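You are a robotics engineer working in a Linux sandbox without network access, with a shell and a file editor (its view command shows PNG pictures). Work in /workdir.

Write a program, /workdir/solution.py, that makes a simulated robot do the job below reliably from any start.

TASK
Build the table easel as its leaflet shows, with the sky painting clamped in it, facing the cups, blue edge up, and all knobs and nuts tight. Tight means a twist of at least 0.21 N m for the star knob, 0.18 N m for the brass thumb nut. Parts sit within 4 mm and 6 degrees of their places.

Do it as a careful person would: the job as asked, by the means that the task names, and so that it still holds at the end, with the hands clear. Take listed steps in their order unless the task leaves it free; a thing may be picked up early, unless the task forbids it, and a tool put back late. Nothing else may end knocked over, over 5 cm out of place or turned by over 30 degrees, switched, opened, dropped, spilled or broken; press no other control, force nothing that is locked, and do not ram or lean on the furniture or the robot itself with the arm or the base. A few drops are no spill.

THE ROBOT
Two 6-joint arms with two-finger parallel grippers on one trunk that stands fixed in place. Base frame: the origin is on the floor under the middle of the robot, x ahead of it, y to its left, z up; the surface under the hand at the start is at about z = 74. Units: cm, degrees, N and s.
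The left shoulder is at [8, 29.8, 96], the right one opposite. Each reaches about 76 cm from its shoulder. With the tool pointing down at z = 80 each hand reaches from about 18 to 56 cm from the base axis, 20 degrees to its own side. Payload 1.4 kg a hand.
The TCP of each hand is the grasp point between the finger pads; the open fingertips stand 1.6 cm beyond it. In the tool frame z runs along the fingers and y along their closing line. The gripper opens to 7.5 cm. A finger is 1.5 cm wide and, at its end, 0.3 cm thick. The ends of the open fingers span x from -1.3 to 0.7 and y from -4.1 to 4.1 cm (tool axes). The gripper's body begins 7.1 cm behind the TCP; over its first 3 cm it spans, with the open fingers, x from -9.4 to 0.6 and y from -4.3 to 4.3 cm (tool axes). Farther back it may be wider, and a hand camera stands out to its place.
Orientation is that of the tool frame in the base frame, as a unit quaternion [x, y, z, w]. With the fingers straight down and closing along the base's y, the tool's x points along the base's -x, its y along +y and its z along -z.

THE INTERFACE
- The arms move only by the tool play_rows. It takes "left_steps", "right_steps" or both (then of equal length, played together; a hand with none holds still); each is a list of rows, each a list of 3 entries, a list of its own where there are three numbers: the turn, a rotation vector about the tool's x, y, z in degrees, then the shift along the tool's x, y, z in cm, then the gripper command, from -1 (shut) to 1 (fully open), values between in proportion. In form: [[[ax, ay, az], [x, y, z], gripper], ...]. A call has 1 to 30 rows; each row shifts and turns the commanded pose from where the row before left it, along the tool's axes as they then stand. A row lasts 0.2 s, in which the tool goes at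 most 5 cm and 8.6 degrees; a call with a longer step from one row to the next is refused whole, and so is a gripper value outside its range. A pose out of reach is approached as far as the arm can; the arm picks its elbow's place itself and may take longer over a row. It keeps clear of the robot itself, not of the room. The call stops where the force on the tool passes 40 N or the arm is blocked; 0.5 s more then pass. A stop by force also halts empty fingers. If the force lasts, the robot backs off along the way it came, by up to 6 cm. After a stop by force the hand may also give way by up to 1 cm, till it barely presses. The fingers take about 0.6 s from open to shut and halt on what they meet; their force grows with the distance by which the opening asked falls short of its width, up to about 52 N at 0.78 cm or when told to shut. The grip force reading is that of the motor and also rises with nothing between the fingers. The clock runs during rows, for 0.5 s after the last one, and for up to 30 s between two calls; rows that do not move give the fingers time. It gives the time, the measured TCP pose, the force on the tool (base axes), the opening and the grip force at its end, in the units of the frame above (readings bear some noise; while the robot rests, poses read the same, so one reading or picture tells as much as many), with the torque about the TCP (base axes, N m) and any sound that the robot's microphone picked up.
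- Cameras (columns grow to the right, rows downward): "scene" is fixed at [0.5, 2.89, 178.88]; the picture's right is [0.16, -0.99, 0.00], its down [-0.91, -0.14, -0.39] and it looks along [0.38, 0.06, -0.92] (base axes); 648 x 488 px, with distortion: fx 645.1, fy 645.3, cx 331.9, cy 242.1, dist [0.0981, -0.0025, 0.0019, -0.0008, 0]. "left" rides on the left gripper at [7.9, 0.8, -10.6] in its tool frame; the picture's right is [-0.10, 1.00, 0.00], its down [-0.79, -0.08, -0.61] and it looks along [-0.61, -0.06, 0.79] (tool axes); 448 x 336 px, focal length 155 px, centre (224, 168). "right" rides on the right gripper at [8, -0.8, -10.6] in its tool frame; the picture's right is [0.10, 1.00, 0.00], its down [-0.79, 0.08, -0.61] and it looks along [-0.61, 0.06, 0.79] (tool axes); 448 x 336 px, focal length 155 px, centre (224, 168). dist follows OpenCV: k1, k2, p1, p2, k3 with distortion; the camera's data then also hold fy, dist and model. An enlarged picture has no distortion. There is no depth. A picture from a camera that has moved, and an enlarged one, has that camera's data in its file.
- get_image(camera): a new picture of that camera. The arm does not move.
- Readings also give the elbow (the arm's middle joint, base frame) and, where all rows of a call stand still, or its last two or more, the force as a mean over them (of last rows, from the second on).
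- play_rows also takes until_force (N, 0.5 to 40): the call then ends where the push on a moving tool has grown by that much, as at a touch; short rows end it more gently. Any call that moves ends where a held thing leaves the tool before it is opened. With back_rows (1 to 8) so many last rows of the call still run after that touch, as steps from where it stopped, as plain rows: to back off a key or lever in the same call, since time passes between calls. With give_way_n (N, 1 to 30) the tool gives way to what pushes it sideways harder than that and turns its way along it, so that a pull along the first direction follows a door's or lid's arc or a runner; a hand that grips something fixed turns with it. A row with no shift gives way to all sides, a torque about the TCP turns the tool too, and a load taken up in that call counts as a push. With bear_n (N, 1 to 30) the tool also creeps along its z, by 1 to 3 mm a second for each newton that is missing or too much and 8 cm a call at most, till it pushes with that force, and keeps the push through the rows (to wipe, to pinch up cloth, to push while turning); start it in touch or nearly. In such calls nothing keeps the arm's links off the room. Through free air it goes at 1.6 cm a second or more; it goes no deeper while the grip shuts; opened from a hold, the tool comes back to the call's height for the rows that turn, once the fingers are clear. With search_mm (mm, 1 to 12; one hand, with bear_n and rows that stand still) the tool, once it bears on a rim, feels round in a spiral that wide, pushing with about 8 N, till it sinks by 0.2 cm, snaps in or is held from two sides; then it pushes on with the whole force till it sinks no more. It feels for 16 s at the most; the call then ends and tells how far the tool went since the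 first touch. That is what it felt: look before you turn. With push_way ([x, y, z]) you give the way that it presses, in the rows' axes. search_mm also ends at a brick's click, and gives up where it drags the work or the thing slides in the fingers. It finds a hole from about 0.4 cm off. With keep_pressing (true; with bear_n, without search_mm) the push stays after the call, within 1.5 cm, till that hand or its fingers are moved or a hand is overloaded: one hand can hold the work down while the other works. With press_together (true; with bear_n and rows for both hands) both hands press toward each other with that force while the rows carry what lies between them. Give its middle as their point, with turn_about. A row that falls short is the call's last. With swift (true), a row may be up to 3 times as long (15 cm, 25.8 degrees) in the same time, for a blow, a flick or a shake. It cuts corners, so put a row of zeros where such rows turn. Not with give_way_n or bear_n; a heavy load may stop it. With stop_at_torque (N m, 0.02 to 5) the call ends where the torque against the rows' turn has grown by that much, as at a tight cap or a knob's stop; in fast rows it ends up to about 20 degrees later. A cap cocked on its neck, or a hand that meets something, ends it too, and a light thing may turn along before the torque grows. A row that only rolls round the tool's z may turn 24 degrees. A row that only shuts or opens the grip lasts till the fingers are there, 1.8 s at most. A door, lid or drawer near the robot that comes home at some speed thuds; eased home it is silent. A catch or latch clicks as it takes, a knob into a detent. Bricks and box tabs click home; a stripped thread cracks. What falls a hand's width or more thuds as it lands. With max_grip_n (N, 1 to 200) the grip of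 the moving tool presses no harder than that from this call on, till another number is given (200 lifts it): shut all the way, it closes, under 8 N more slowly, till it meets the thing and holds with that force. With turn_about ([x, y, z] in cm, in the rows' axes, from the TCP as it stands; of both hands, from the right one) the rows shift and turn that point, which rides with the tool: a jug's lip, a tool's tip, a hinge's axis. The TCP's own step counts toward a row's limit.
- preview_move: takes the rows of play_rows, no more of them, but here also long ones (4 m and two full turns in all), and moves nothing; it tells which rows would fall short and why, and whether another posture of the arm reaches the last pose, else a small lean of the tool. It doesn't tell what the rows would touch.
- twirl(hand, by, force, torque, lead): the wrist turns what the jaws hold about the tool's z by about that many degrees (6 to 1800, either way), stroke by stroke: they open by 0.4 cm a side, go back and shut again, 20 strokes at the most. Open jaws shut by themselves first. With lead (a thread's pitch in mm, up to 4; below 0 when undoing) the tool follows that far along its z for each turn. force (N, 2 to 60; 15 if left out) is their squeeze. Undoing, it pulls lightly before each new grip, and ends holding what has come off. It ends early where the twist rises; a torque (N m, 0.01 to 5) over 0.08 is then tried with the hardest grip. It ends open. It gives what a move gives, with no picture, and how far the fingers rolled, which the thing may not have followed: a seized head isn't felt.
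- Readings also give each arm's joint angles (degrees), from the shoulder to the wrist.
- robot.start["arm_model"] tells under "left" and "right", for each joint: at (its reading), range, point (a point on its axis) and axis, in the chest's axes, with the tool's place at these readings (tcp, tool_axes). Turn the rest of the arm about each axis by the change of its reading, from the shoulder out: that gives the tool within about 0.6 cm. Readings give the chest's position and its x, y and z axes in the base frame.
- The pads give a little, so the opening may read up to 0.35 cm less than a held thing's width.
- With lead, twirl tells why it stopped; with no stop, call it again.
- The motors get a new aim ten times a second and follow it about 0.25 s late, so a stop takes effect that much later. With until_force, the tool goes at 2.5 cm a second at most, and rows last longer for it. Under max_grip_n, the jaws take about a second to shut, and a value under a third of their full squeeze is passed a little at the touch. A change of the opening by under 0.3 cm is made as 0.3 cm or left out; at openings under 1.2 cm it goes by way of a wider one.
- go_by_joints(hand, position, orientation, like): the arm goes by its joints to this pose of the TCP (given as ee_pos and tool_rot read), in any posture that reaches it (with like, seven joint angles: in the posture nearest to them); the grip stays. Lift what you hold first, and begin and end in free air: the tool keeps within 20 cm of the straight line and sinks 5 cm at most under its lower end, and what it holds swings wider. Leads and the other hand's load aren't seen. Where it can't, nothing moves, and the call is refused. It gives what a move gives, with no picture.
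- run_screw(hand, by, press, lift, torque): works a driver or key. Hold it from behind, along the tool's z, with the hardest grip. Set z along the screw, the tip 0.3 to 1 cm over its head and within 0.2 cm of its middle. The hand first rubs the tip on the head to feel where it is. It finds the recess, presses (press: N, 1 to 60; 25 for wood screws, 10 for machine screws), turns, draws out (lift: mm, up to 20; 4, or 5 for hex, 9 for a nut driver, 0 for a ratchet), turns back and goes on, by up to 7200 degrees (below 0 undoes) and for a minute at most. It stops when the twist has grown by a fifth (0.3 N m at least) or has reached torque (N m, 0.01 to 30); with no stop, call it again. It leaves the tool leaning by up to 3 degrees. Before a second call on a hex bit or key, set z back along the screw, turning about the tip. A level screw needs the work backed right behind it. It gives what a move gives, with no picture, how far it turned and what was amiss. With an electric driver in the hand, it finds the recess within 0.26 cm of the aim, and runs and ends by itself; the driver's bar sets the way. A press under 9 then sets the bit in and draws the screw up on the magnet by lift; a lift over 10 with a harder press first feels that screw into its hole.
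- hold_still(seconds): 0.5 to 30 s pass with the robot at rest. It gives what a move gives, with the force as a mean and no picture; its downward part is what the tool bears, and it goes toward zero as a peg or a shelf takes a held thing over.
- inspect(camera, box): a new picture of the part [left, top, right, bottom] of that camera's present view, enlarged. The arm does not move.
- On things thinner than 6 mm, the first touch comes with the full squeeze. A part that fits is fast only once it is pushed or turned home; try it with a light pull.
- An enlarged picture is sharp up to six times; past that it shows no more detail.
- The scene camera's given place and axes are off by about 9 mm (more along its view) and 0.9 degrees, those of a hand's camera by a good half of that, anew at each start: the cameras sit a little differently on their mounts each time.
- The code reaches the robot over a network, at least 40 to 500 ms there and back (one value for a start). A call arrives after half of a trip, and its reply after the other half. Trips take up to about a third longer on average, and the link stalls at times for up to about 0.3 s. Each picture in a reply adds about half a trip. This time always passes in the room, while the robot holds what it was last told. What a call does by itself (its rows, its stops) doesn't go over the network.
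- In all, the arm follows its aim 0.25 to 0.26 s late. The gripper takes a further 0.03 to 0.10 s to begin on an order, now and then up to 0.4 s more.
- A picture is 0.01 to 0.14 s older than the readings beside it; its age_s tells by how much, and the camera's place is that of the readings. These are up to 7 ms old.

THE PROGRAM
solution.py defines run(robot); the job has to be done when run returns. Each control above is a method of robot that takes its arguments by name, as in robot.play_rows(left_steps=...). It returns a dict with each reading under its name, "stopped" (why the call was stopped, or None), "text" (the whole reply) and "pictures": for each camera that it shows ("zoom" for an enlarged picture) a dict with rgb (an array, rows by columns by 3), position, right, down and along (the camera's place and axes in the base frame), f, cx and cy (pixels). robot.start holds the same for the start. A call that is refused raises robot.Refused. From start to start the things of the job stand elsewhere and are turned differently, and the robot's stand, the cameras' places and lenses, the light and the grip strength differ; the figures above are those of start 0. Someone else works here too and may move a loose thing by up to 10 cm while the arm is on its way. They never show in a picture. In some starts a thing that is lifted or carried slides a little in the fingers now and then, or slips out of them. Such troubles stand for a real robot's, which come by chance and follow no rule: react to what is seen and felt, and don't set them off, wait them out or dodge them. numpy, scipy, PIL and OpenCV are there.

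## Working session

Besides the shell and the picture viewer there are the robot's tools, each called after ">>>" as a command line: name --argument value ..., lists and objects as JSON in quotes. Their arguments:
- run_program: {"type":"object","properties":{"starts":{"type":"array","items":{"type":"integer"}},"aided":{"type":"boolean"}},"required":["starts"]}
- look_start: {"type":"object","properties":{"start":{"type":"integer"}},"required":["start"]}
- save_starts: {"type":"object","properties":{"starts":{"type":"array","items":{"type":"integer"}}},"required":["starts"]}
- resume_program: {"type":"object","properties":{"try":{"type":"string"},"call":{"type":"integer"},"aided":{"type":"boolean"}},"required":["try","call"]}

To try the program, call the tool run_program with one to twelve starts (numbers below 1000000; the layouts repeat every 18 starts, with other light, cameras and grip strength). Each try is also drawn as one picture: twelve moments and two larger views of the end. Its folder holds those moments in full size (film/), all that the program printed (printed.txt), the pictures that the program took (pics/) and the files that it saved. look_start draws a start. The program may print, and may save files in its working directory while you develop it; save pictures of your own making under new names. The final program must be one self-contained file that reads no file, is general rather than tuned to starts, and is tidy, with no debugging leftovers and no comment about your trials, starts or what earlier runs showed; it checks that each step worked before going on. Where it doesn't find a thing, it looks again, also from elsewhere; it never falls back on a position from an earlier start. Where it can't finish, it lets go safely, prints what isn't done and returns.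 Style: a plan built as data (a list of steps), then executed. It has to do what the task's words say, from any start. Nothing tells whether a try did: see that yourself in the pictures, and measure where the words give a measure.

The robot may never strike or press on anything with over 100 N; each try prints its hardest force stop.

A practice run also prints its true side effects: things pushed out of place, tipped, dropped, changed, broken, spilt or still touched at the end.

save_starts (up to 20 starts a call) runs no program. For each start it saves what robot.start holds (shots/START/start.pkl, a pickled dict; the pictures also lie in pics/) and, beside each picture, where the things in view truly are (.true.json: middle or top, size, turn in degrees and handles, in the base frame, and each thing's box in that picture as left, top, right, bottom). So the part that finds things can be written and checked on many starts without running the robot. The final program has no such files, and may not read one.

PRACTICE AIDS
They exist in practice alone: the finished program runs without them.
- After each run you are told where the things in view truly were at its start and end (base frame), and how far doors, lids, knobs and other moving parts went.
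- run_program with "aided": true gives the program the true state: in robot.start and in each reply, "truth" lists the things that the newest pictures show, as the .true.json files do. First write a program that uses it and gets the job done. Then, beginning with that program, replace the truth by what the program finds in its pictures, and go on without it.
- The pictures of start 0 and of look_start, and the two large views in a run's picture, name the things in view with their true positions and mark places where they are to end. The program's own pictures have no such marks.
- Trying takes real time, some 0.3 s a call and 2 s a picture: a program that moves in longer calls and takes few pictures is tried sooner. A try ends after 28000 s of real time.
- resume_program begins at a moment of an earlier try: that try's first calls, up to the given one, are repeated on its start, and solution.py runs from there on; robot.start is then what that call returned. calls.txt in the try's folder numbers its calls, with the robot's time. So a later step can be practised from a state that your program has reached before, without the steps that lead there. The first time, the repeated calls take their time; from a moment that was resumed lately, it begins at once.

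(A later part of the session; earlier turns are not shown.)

```bash
cd /workdir && ls && wc -l src/* dev.py && cat src/a_geom.py
```

```text
dev.py
dims.py
exp_collect.py
exp_fing.py
exp_shape.py
exp_zoom.py
mont.py
pics
runs
shots
solution.py
src
start0
t1.py
t10.py
t11.py
t2.py
t3.py
t4.py
t5.py
t6.py
t7.py
t8.py
t9.py
tmp
  153 src/a_geom.py
  126 src/b_shape.py
   66 src/c_parts.py
  164 src/d_view.py
   44 dev.py
  553 total
import itertools
import math

import cv2
import numpy as np
from scipy.spatial import ConvexHull
from scipy.spatial.transform import Rotation

TABLE = 74.0
X, Y, Z = np.eye(3)


# ---------------------------------------------------------------- poses (4 x 4, cm)

def unit(v):
    v = np.asarray(v, float)
    return v / (np.linalg.norm(v, axis=-1, keepdims=True) + 1e-12)


def pose(R=None, p=(0, 0, 0)):
    T = np.eye(4)
    if R is not None:
        T[:3, :3] = R
    T[:3, 3] = p
    return T


def shift(x=0.0, y=0.0, z=0.0):
    return pose(None, (x, y, z))


def exp3(v):
    return cv2.Rodrigues(np.asarray(v, float))[0]


def log3(R):
    return Rotation.from_matrix(R).as_rotvec()


def turn(axis, degrees, about=(0, 0, 0)):
    R = exp3(np.asarray(axis, float) * math.radians(degrees))
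    return pose(R, np.asarray(about, float) - R @ np.asarray(about, float))


def inv(T):
    return pose(T[:3, :3].T, -T[:3, :3].T @ T[:3, 3])


def apply(T, P):
    return np.asarray(P, float) @ T[:3, :3].T + T[:3, 3]


def twist(v):
    """The pose of a small step: three turns (rad), then three shifts."""
    return pose(exp3(v[:3]), v[3:])


def untwist(T):
    return np.r_[log3(T[:3, :3]), T[:3, 3]]


def gap_between(A, B):
    """Distance (cm) and angle (degrees) between two poses."""
    v = untwist(inv(A) @ B)
    return float(np.linalg.norm(v[3:])), math.degrees(np.linalg.norm(v[:3]))


def blend(A, B, s):
    return A @ twist(s * untwist(inv(A) @ B))


def heading(T):
    return math.degrees(math.atan2(T[1, 0], T[0, 0]))


def lean(T):
    return math.degrees(math.acos(np.clip(T[2, 2], -1, 1)))


def wrap(degrees, period=360.0):
    return (degrees + period / 2) % period - period / 2


def on_table(x, y, yaw=0.0):
    return shift(x, y, TABLE) @ turn(Z, yaw)


DOWN = pose(np.diag([-1.0, 1.0, -1.0]))


def tool_at(p, yaw=0.0, pitch=0.0, sway=0.0):
    """The tool at p, turned by yaw about the vertical, its fingers swung forward by pitch and sideways by sway."""
    return shift(*p) @ turn(Z, yaw) @ turn(X, sway) @ turn(Y, -pitch) @ DOWN


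# ---------------------------------------------------------------- the arm's kinematics

SIDE = {"left": 1.0, "right": -1.0}
CHEST = np.array([0.0, 0.0, 96.0])
UPPER, FORE, WRIST, HAND = 26.4, (24.5, 6.0), 7.4, (4.4, 16.63)
LIMITS = np.array([[-145.0, 145.0], [-88, 118], [2, 175], [-88, 88], [-88, 88], [-118, 118]])


def spin(i, degrees):
    c, s = math.cos(math.radians(degrees)), math.sin(math.radians(degrees))
    T = np.eye(4)
    j, k = (i + 1) % 3, (i + 2) % 3
    T[j, j], T[j, k], T[k, j], T[k, k] = c, -s, s, c
    return T


def links(side, q):
    """The frames of the six joints and of the tool. Both arms count their angles the same way here."""
    F = [shift(*(CHEST + (6, 30 * SIDE[side], 0))) @ spin(2, q[0])]
    F.append(F[-1] @ shift(x=2) @ spin(1, q[1]))
    F.append(F[-1] @ shift(z=UPPER) @ spin(1, q[2] - 90))
    F.append(F[-1] @ shift(FORE[0], 0, FORE[1]) @ spin(1, q[3] - 90))
    F.append(F[-1] @ shift(z=-WRIST) @ spin(0, q[4]))
    F.append(F[-1] @ spin(2, q[5]))
    F.append(F[-1] @ shift(-HAND[0], 0, -HAND[1]) @ DOWN)
    return F


def forward(side, q):
    return links(side, q)[-1]


def inverse(side, T):
    """The elbow-up joint angles of a tool pose (limits not checked), or None beyond the arm's length."""
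    R = T[:3, :3] @ DOWN[:3, :3]
    w = T[:3, 3] + R @ (HAND[0], 0, HAND[1]) - CHEST - (6, 30 * SIDE[side], 0)
    q0 = math.degrees(math.atan2(w[1], w[0]))
    M = spin(2, -q0)[:3, :3] @ R
    q4 = math.degrees(math.asin(np.clip(-M[1, 2], -1, 1)))
    pitch = math.atan2(M[0, 2], M[2, 2])
    q5 = math.degrees(math.atan2(M[1, 0], M[1, 1]))
    r = math.hypot(w[0], w[1]) - 2 + WRIST * math.sin(pitch)
    z = w[2] + WRIST * math.cos(pitch)
    d, fore = math.hypot(r, z), math.hypot(*FORE)
    c = (d * d - UPPER ** 2 - fore ** 2) / (2 * UPPER * fore)
    if abs(c) > 1:
        return None
    bend = math.acos(c)
    q1 = math.degrees(math.atan2(r, z) - math.atan2(fore * math.sin(bend), UPPER + fore * c))
    q2 = math.degrees(bend + math.atan2(FORE[1], FORE[0]))
    return np.array([q0, q1, q2, wrap(math.degrees(pitch) + 180 - q1 - q2), q4, q5])


def slack(q):
    """Degrees left to the nearest joint limit or to the stretched elbow."""
    if q is None:
        return -99.0
    return float(min((q - LIMITS[:, 0]).min(), (LIMITS[:, 1] - q).min(), q[2] - 28))
```

```bash
cd /workdir && cat src/b_shape.py src/c_parts.py
```

```text
# ---------------------------------------------------------------- models of the things

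class Shape:
    """Convex solids, which hide and obstruct, and the edges that a camera can see on them."""

    STEP = 0.15

    def __init__(self):
        self.solids, self.barrels = [], []
        self.points, self.tangents = np.zeros((0, 3)), np.zeros((0, 3))

    def solid(self, corners):
        corners = np.asarray(corners, float)
        planes = np.unique(np.round(ConvexHull(corners).equations, 5), axis=0)
        middle = (corners.min(0) + corners.max(0)) / 2
        self.solids.append((planes, middle, np.linalg.norm(corners - middle, axis=1).max(), corners))
        return self

    def trace(self, points, tangents):
        self.points = np.vstack([self.points, points])
        self.tangents = np.vstack([self.tangents, unit(tangents)])
        return self

    def line(self, *path):
        for a, b in zip(np.array(path[:-1], float), np.array(path[1:], float)):
            n = max(1, round(np.linalg.norm(b - a) / self.STEP))
            self.trace(a + ((np.arange(n) + 0.5) / n)[:, None] * (b - a), np.tile(b - a, (n, 1)))
        return self

    def frame(self, xs, ys, z):
        return self.line(*[(xs[i], ys[j], z) for i, j in ((0, 0), (1, 0), (1, 1), (0, 1), (0, 0))])

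    def ring(self, middle, radius, u=X, v=Y):
        a = np.linspace(0, 2 * np.pi, max(16, round(2 * np.pi * radius / self.STEP)), endpoint=False)[:, None]
        return self.trace(middle + radius * (np.cos(a) * u + np.sin(a) * v), np.cos(a) * v - np.sin(a) * u)

    def box(self, xs, ys, zs):
        return self.solid(list(itertools.product(xs, ys, zs)))

    def block(self, xs, ys, zs):
        for x, y in itertools.product(xs, ys):
            self.line((x, y, zs[0]), (x, y, zs[1]))
        return self.frame(xs, ys, zs[0]).frame(xs, ys, zs[1]).box(xs, ys, zs)

    def bar(self, xs, section):
        """A straight piece along x with the given outline in y and z."""
        for x in xs:
            self.line(*[(x, y, z) for y, z in section + section[:1]])
        for y, z in section:
            self.line((xs[0], y, z), (xs[1], y, z))
        return self

    def cylinder(self, x, y, zs, radii, sides=14):
        a = np.linspace(0, 2 * np.pi, sides, endpoint=False)
        return self.solid([(x + r * np.cos(t), y + r * np.sin(t), z) for z, r in zip(zs, radii) for t in a])

    def barrel(self, x, y, zs, radius, top_radius=None):
        radii = (radius, top_radius or radius)
        self.barrels.append((x, y, zs, radii))
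        return self.cylinder(x, y, zs, radii)

    def outline(self, eye):
        """Edge points and their directions, with the flanks of round pieces as they appear from eye."""
        P, D = [self.points], [self.tangents]
        for x, y, zs, radii in self.barrels:
            far = math.hypot(eye[0] - x, eye[1] - y)
            if far > 1.3 * max(radii):
                n = max(2, round((zs[1] - zs[0]) / self.STEP))
                s = (np.arange(n) + 0.5) / n
                r = radii[0] + s * (radii[1] - radii[0])
                for way in (-1, 1):
                    a = math.atan2(eye[1] - y, eye[0] - x) + way * math.acos(radii[0] / far)
                    P.append(np.c_[x + r * math.cos(a), y + r * math.sin(a), zs[0] + s * (zs[1] - zs[0])])
                    D.append(np.tile(unit(P[-1][-1] - P[-1][0]), (n, 1)))
        return np.vstack(P), np.vstack(D)

    def corners(self):
        return np.vstack([solid[3] for solid in self.solids])

    def hides(self, eye, P, inset):
        """Which of the points lie behind a solid, seen from eye."""
        hidden = np.zeros(len(P), bool)
        ray = P - eye
        length = np.linalg.norm(ray, axis=1) + 1e-9
        for planes, middle, radius, _ in self.solids:
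            along = np.clip(ray @ (middle - eye) / length, 0, length)
            near = np.flatnonzero(np.linalg.norm(eye + ray * (along / length)[:, None] - middle, axis=1) < radius + 0.5)
            if len(near):
                start = planes[:, :3] @ eye + planes[:, 3] + inset
                rate = ray[near] @ planes[:, :3].T + 1e-12
                cross = -start / rate
                enter = np.where(rate < 0, cross, 0).max(1)
                hidden[near] |= np.maximum(enter, 0) < np.minimum(np.where(rate > 0, cross, 1).min(1), 1)
        return hidden

    def distance(self, P):
        """A lower bound of each point's distance from the solids."""
        return np.min([(P @ planes[:, :3].T + planes[:, 3]).max(1) for planes, *_ in self.solids], axis=0)


def both(v, about=0.0):
    return about - v, about + v


class Body:
    """A shape at a pose, which may ride on another body."""

    def __init__(self, kind, shape, local, parent=None):
        self.kind, self.shape, self.local, self.parent = kind, shape, local, parent

    @property
    def T(self):
        return self.local if self.parent is None else self.parent.T @ self.local

    def place(self, T):
        self.local = T if self.parent is None else inv(self.parent.T) @ T

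    def attach(self, parent):
        T = self.T
        self.parent = parent
        self.place(T)

    def chain(self):
        return [self] + (self.parent.chain() if self.parent else [])


# Each part's origin is the middle of its underside, x runs along it and its front is -y.
BOARD, BEAM, SOCKET = 1.8, 3.6, 3.0
STUD_X, STUD_Y, STUD_TOP = 10.0, 3.76, 7.0
POST_X, POST_TOP, POST_TIP, CROSS_HOLE = 5.0, 24.0, 26.2, 5.35
WELL_X, WELL_Y, WELL_DEPTH = 6.9, -4.05, 0.9
LEDGE, LEDGE_Y, CLAMP_Y = 2.1, 1.07, 0.98


def part_shapes():
    base = Shape().block(both(12.5), both(7.25), (0, BOARD))
    beam = Shape().block(both(12), both(2), (0, BEAM))
    ledge = Shape().bar(both(10.5), [(2.8, 0), (2.8, LEDGE), (-1.83, LEDGE), (-1.83, 3.85), (-2.77, 3.85), (-2.8, 0)])
    ledge.box(both(10.5), both(2.8), (0, LEDGE)).box(both(10.5), (-2.8, -1.83), (0, 3.85))
    clamp = Shape().bar(both(7.5), [(2.9, 0), (2.9, 2.3), (-2.9, 2.3), (-2.9, 0), (-2.3, 0), (-2.3, 0.7), (2.4, 0.7), (2.4, 0)])
    clamp.box(both(7.5), both(2.9), (0.7, 2.3)).box(both(7.5), (-2.9, -2.3), (0, 0.7)).box(both(7.5), (2.4, 2.9), (0, 0.7))
    rail = Shape().block(both(6.8), both(1.2), (0, 1.2))
    post = Shape().block(both(0.9), both(0.9), (0.15, 23)).frame(both(0.6), both(0.6), POST_TOP)
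    post.solid([(a * w, b * w, z) for a in (-1, 1) for b in (-1, 1) for w, z in ((0.9, 23), (0.6, POST_TOP))])
    post.barrel(0, 0, (POST_TOP, POST_TIP - 0.1), 0.3).ring((0, 0, POST_TIP - 0.1), 0.28)
    for k in (-1, 1):
        base.barrel(k * STUD_X, STUD_Y, (BOARD, STUD_TOP - 0.15), 0.39).ring((k * STUD_X, STUD_Y, STUD_TOP - 0.15), 0.37)
        base.ring((k * WELL_X, WELL_Y, BOARD), 2.06)
        beam.ring((k * STUD_X, 0, BEAM), 0.5).frame(both(0.95, k * POST_X), both(0.95), BEAM)
        ledge.frame(both(0.95, k * POST_X), both(0.95, LEDGE_Y), LEDGE)
        clamp.frame(both(0.95, k * POST_X), both(0.95, CLAMP_Y), 2.3)
        rail.ring((k * POST_X, 0, 1.2), 0.68)
        post.ring((0, k * 0.9, CROSS_HOLE), 0.44, X, Z)
        for j in (-1, 1):
            post.line((k * 0.9, j * 0.9, 23), (k * 0.6, j * 0.6, POST_TOP))
    peg = Shape().barrel(0, 0, (0, 2.4), 0.39).barrel(0, 0, (2.4, 4.7), 0.7).ring((0, 0, 2.42), 0.7).ring((0, 0, 4.68), 0.68)
    cup = Shape().barrel(0, 0, (0, 3.4), 2.0, 2.1).ring((0, 0, 3.4), 2.16).ring((0, 0, 0.05), 2.0)
    nut = Shape().barrel(0, 0, (0.6, 1.42), 1.3).barrel(0, 0, (0, 0.6), 0.73)
    nut.ring((0, 0, 0.6), 1.3).ring((0, 0, 1.45), 1.25).ring((0, 0, 1.5), 0.32)
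    knob = Shape().barrel(0, 0, (0.45, 1.42), 1.53).barrel(0, 0, (0, 0.45), 0.8)
    knob.ring((0, 0, 0.45), 1.5).ring((0, 0, 1.45), 1.47).ring((0, 0, 1.5), 0.41)
    painting = Shape().block(both(9), both(0.88), (0, 13))
    return {"base": base, "beam": beam, "knob": knob, "upright": post, "peg": peg, "ledge": ledge,
            "painting": painting, "clamp": clamp, "rail": rail, "nut": nut, "cup": cup}


SHAPES = part_shapes()


def finger_shape(way):
    """One finger in the tool's axes, its pad at y = 0."""
    def piece(*corners):
        return shape.solid([(x, way * y, z) for x, ys, z in corners for y in ys])

    shape = Shape()
    shape.line(*[(x, way * y, z) for x, y, z in ((0.74, 2.28, -5.0), (0.72, 0.75, -1.29), (0.7, 0.27, 1.46), (0.62, 0.04, 1.55),
                                                 (-0.34, 0, 1.36), (-1.59, 0.01, 0.08), (-4.66, 0.21, -3.3))])
    piece((0.7, (0, 0.28), 1.55), (-0.35, (0, 0.25), 1.4), (0.72, (0, 0.75), -1.3), (-2.85, (0.1, 0.6), -1.3))
    piece((0.72, (0, 0.75), -1.3), (-2.85, (0.1, 0.6), -1.3), (0.74, (0.2, 2.2), -4.6), (-6.2, (0.2, 2.0), -4.6))
    piece((0.75, (0.2, 2.7), -4.6), (-9.5, (0.2, 2.7), -4.6), (0.75, (-0.5, 2.7), -7.1), (-9.5, (-0.5, 2.7), -7.1))
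    return shape


def hand_shape():
    hand = Shape().box((-9.4, 0.75), both(4.3), (-9.0, -5.7)).box((-9.4, -6.8), both(1.7), (-11.6, -9.0))
    return hand.cylinder(-HAND[0], 0, (-19.5, -9.0), (3.1, 3.1), 10).box((-1.5, 7.0), both(1.0), (-12.6, -11.0))


FINGERS = {way: finger_shape(way) for way in (-1, 1)}
HAND_SHAPE = hand_shape()
```

```bash
cd /workdir && cat src/d_view.py dev.py t10.py t11.py
```

```text
# ---------------------------------------------------------------- fitting models to pictures

def picture_pose(picture):
    R = np.c_[picture["right"], picture["down"], picture["along"]]
    return pose(Rotation.from_matrix(R).as_matrix(), picture["position"])


class View:
    """A picture with the body that took it."""

    def __init__(self, picture, camera):
        self.camera, self.rgb = camera, np.ascontiguousarray(picture["rgb"])
        self.f = np.array([picture["f"], picture.get("fy", picture["f"])])
        self.centre = np.array([picture["cx"], picture["cy"]]) - 0.5
        self.size = np.array(self.rgb.shape[1::-1])
        if picture.get("dist") is not None:
            K = np.array([[self.f[0], 0, self.centre[0]], [0, self.f[1], self.centre[1]], [0, 0, 1]])
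            self.rgb = cv2.undistort(self.rgb, K, np.asarray(picture["dist"], float))
        tone = cv2.GaussianBlur(np.sqrt(self.rgb.astype(np.float32) + 8), (0, 0), 0.8)
        self.gx = cv2.Scharr(tone, -1, 1, 0) / 32
        self.gy = cv2.Scharr(tone, -1, 0, 1) / 32
        self.grain = max(0.03, float(np.median(np.linalg.norm(self.gx, axis=2))))

    def project(self, Q):
        """Pixels of points given in the camera's axes."""
        return Q[..., :2] / np.maximum(Q[..., 2:], 1e-3) * self.f + self.centre

    def pixels(self, P):
        return self.project(apply(inv(self.camera.T), P))

    def inside(self, U, border=3):
        return np.all((U >= border) & (U <= self.size - 1 - border), axis=-1)

    def rays(self, U):
        return np.concatenate([(U - self.centre) / self.f, np.ones(U.shape[:-1] + (1,))], -1) @ self.camera.T[:3, :3].T

    def ground(self, U, z):
        """Where the rays of these pixels meet the level z."""
        eye, rays = self.camera.T[:3, 3], self.rays(np.asarray(U, float))
        return eye + rays * ((z - eye[2]) / np.minimum(rays[..., 2:], -1e-3))

    def hidden(self, P, screens, owner=None):
        eye, hidden = self.camera.T[:3, 3], np.zeros(len(P), bool)
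        for body in screens:
            back = inv(body.T)
            inset = 0.06 if body is owner else -0.15 if body.kind == "robot" else 0.03
            hidden |= body.shape.hides(apply(back, eye), apply(back, P), inset)
        return hidden

    def normals(self, T, P, D):
        """Pixels, unit normals and foreshortening of the edge points of a body at T."""
        M = inv(self.camera.T) @ T
        Q, E = apply(M, P), D @ M[:3, :3].T
        way = E[:, :2] - Q[:, :2] * (E[:, 2:] / np.maximum(Q[:, 2:], 1e-3))
        return self.project(Q), unit(np.c_[-way[:, 1], way[:, 0]]), np.linalg.norm(way, axis=1), Q

    def visible(self, body, screens, spacing=3.0):
        """The body's edge points that this picture can show, thinned out to a few pixels apart."""
        T = body.T
        P, D = body.shape.outline(apply(inv(T), self.camera.T[:3, 3]))
        U, N, length, Q = self.normals(T, P, D)
        keep = np.flatnonzero(self.inside(U) & (Q[:, 2] > 2) & (length > 0.2))
        if len(keep):
            stride = np.cumsum(Shape.STEP * length[keep] * self.f[0] / Q[keep, 2] / spacing).astype(int)
            keep = keep[np.r_[True, np.diff(stride) > 0]]
            keep = keep[~self.hidden(apply(T, P[keep]), [body] + [s for s in screens if s is not body], body)]
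        return P[keep], D[keep]

    def response(self, U, N):
        """How strongly the colour changes across the normals N (and not along them), in units of the grain."""
        at = U.astype(np.float32)
        gx, gy = (cv2.remap(g, at[..., 0], at[..., 1], cv2.INTER_LINEAR) for g in (self.gx, self.gy))
        nx, ny = N[:, None, 0, None], N[:, None, 1, None]
        across = np.linalg.norm(gx * nx + gy * ny, axis=2)
        return np.maximum(across - 0.7 * np.linalg.norm(gy * nx - gx * ny, axis=2), 0) / self.grain

    def edges_near(self, U, N, reach):
        """For each point, the offset along its normal to the likeliest edge, and that edge's weight."""
        steps = np.arange(-math.ceil(reach) - 1, math.ceil(reach) + 2, dtype=float)
        line = U[:, None] + steps[None, :, None] * N[:, None]
        side = 1.2 * np.c_[-N[:, 1], N[:, 0]][:, None]
        S = (self.response(line - side, N) + self.response(line, N) + self.response(line + side, N)) / 3
        mid = S[:, 1:-1]
        peaks = np.where((mid >= S[:, :-2]) & (mid > S[:, 2:]) & (mid > 1.6), mid / (mid + 5), 0)
        best = (peaks * np.exp(-0.7 * (steps[1:-1] / reach) ** 2)).argmax(1)
        rows = np.arange(len(U))
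        a, b, c = S[rows, best], S[rows, best + 1], S[rows, best + 2]
        offset = steps[best + 1] + np.clip(0.5 * (a - c) / np.minimum(a - 2 * b + c, -1e-6), -0.5, 0.5)
        return offset, np.minimum(peaks[rows, best] * 1.8, 1.0)

    def support(self, body, screens):
        """The share of the body's visible edge points that the picture confirms, and their number."""
        P, D = self.visible(body, screens)
        if len(P) < 4:
            return 0.0, 0
        U, N, _, Q = self.normals(body.T, P, D)
        tolerance = np.clip(0.07 * self.f[0] / np.median(Q[:, 2]), 1.0, 3.0)
        offset, weight = self.edges_near(U, N, tolerance + 0.5)
        return float(np.mean((weight > 0) & (np.abs(offset) < tolerance))), len(P)


def play(turns=(0, 0, 0), shifts=(0, 0, 0)):
    """How far a body may be off: turns (degrees) and shifts (cm) along its parent's axes, as columns."""
    sigma = np.r_[np.radians(np.broadcast_to(turns, 3)), np.broadcast_to(shifts, 3)]
    return np.diag(sigma)[:, sigma > 0]


def pivot_of(body):
    """A held thing turns about the grasp point, all else about its own origin (given in the parent's axes)."""
    return np.zeros(3) if body.parent is not None and body.parent.kind == "tool" else body.local[:3, 3]


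def nudged(local, pivot, step):
    return shift(*pivot) @ twist(step) @ shift(*-pivot) @ local


def edge_terms(view, body, P, D, reach, columns):
    """Residuals (pixels), weights and derivatives by the free bodies' steps for one body in one view."""
    T, C = body.T, view.camera.T
    U, N, _, Q = view.normals(T, P, D)
    offset, weight = view.edges_near(U, N, reach)
    depth = np.maximum(Q[:, 2:], 1.0)
    slope = np.c_[N * view.f, -np.sum(N * view.f * Q[:, :2], 1, keepdims=True) / depth] / depth @ C[:3, :3].T
    world = apply(T, P)
    J = np.zeros((len(P), max(span.stop for span, _ in columns.values())))
    for sign, chain in ((1, body.chain()), (-1, view.camera.chain())):
        for node in chain:
            if node in columns:
                span, basis = columns[node]
                frame = node.parent.T if node.parent else np.eye(4)
                arm = world - apply(frame, pivot_of(node))
                J[:, span] += sign * np.c_[np.cross(arm, slope) @ frame[:3, :3], slope @ frame[:3, :3]] @ basis
    return offset, weight * view.inside(U, 1), J


def fit(views, targets, free, screens, reaches=(6, 4, 3, 2, 1.5)):
    """Move the free bodies, each within its play, till the targets' edges lie on those in the views.

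    Returns, for each free body, the step that it made and the covariance left."""
    columns, n = {}, 0
    for body, basis in free.items():
        columns[body] = slice(n, n + basis.shape[1]), basis
        n += basis.shape[1]
    first = {body: (body.local, pivot_of(body)) for body in free}
    a, H = np.zeros(n), np.eye(n)
    for k, reach in enumerate(reaches):
        if k % 2 == 0:
            seen = [(view, body, *view.visible(body, screens)) for view in views for body in targets]
        terms = [edge_terms(*item, reach, columns) for item in seen if len(item[2]) >= 4]
        if not terms:
            break
        r, w, J = (np.concatenate(part) for part in zip(*terms))
        step = np.zeros(n)
        for scale in (0.8, 0.5, 0.35, 0.3, 0.3):
            W = w / (1 + ((r - J @ step) / (scale * reach)) ** 2) ** 2 / (0.6 + 0.25 * reach) ** 2
            H = J.T @ (J * W[:, None]) + np.eye(n)
            step = np.linalg.solve(H, J.T @ (W * r) - a)
        a += step
        for body, (span, basis) in columns.items():
            body.local = nudged(*first[body], basis @ a[span])
    spread = np.linalg.inv(H)
    return {body: (basis @ a[span], basis @ spread[span, span] @ basis.T) for body, (span, basis) in columns.items()}
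import pickle,glob,json,sys,time
for f in sorted(glob.glob('/workdir/src/[a-y]_*.py')): exec(compile(open(f).read(),f,'exec'))
np.set_printoptions(precision=2,suppress=True,linewidth=170)
def draw(view,bodies,screens=None,scale=1,gamma=1):
    im=cv2.resize((255*(view.rgb/255)**gamma).astype(np.uint8),None,fx=scale,fy=scale,interpolation=cv2.INTER_CUBIC)
    for b in bodies:
        P,D=view.visible(b,screens if screens is not None else bodies,spacing=3.0/min(scale,1.5))
        if len(P)==0: continue
        U,N,_,Q=view.normals(b.T,P,D); o,w=view.edges_near(U,N,2)
        for u,oo,ww in zip(U,o,w):
            p=((u+.5)*scale-.5)*16
            cv2.circle(im,(int(p[0]),int(p[1])),14,(0,255,255) if ww>0 and abs(oo)<1 else (255,0,0),-1,cv2.LINE_AA,4)
    return im
def sheet(ims,path='tmp/a.png',cols=3,size=None):
    h=max(i.shape[0] for i in ims);w=max(i.shape[1] for i in ims)
    W=np.zeros((h*((len(ims)+cols-1)//cols),w*cols,3),np.uint8)
    for k,i in enumerate(ims): W[k//cols*h:k//cols*h+i.shape[0],k%cols*w:k%cols*w+i.shape[1]]=i
    cv2.imwrite(path,W[...,::-1])
def shift_search(view,bodies,screens,R=60,step=1):
    US=[];NS=[]
    for b in bodies:
        P,D=view.visible(b,screens,spacing=6)
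        if len(P): U,N,_,Q=view.normals(b.T,P,D); US.append(U);NS.append(N)
    if not US: return None,0
    U=np.vstack(US);N=np.vstack(NS)
    k=np.random.default_rng(0).permutation(len(U))[:200];U=U[k];N=N[k]
    g=np.stack(np.meshgrid(np.arange(-R,R+1,step),np.arange(-R,R+1,step)),-1).reshape(-1,2)
    S=view.response(U[:,None]+g[None],N); S=(S/(S+5)).mean(0)
    d=g[S.argmax()]; c=U.mean(0)
    a,b=unit(view.rays(c+d)),unit(view.rays(c))
    T=view.camera.T.copy(); T[:3,:3]=exp3(np.cross(a,b))@T[:3,:3]; view.camera.place(T)
    return d,S.max()
NAMES={'easel base':'base','foot beam':'beam','star knob':'knob','easel upright':'upright','ledge peg':'peg','canvas ledge':'ledge','sky painting':'painting','top clamp':'clamp','head rail':'rail','brass thumb nut':'nut','dipper cup':'cup'}
def truth_pose(t):
    T=on_table(t['centre'][0],t['centre'][1],t['yaw'])
    if t['name']=='easel upright': T=T@shift(0,-13.1,.9)@turn(X,-90)
    if t['name']=='sky painting': T=T@shift(z=.8)
    return T
def start_truth(s):
    T={}
    for c in ['scene','left','right']:
        for t in json.load(open(f'/workdir/shots/{s%18}/pics/000_{c}.true.json'))['things']: T[(t['name'],tuple(t['centre']))]=t
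    return [Body(NAMES[t['name']],SHAPES[NAMES[t['name']]],truth_pose(t)) for t in T.values()]
def read_pose(r,h): return pose(Rotation.from_quat(r[h+'_tool_rot']).as_matrix(),r[h+'_ee_pos'])
exec(open('dev.py').read())
out={}
for s in (12,9,3):
    log=pickle.load(open(f'runs/006_start{s}/log.pkl','rb')); B=start_truth(s)
    big=[b for b in B if b.kind in('base','beam','upright','ledge','clamp','rail')]
    allv=[]
    for h in SIDE:
        L=[(r,p) for hh,r,p in log if hh==h]
        Ms=np.array([untwist(inv(read_pose(r,h))@picture_pose(p)) for r,p in L]); M=twist(Ms.mean(0)); print(h,Ms.mean(0)[3:].round(3).tolist(),np.degrees(Ms.mean(0)[:3]).round(3).tolist(),Ms.std(0))
        tool=Body('tool',None,np.eye(4)); cam=Body('camera',None,M.copy(),tool)
        fg=[Body('robot',FINGERS[w],shift(y=w*3.745),tool) for w in (-1,1)]
        fit([View(p,cam) for r,p in L[:10]],fg,{cam:play(.3,.4)},[],reaches=(8,8,6,5,4,3,2,2))
        for r,p in L:
            Tr=picture_pose(p)@inv(M); t=Body('tool',None,Tr.copy()); v=View(p,Body('camera',None,cam.local,t))
            scr=B+[Body('robot',FINGERS[w],shift(y=w*3.745),t) for w in (-1,1)]+[Body('robot',HAND_SHAPE,np.eye(4),t)]
            best=(-1,None)
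            for rz in (-4,-2,0,2,4):
                t.local=Tr.copy(); c=Body('camera',None,v.camera.T@turn(Z,rz)); keep=v.camera; v.camera=c
                d,sc=shift_search(v,big,scr,R=22); v.camera=keep
                if sc>best[0]: best=(sc,c.T)
            t.local=best[1]@inv(cam.local)
            fit([v],big,{t:play(3,2)},scr,reaches=(6,6,5,4,4,3,3,2,2,1.5))
            sup=[v.support(b,scr) for b in big]; sup=sum(a*n for a,n in sup)/max(1,sum(n for a,n in sup)),sum(n for a,n in sup)
            allv.append((h,Tr,t,v,scr,sup,r))
    good=[a for a in allv if a[5][0]>.6 and a[5][1]>150]; print(s,len(good),len(allv),np.round([a[5][0] for a in allv],2))
    for it in range(3):
        for b in big: fit([a[3] for a in good],[b],{b:play((0,0,.4),(.04,.04,0))},B,reaches=(1.5,))
        for a in good: cov=fit([a[3]],big,{a[2]:play(1,1)},a[4],reaches=(2,1.5))
    out[s]=[(a[0],a[1],a[2].local,np.sqrt(np.diag(fit([a[3]],big,{a[2]:play(1,1)},a[4],reaches=(1.5,))[a[2]][1])),a[6]) for a in good]
pickle.dump(out,open('tmp/calib.pkl','wb'))
sheet([draw(a[3],B,a[4],1.4) for a in good[::9][:6]])
exec(open('dev.py').read())
out=pickle.load(open('tmp/calib.pkl','rb'))
for s in (12,9):
  for h in SIDE:
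    print(s,h)
    for hh,Tr,Tt,sd,r in out[s][:]:
        if hh!=h or np.degrees(sd[:3]).max()>.25: continue
        q=inverse(h,Tr); qt=inverse(h,Tt)
        print(q.round(0),(qt-q),(Tt[:3,3]-Tr[:3,3]),np.degrees(log3(Tt[:3,:3]@Tr[:3,:3].T)))
    if s==9: break
```

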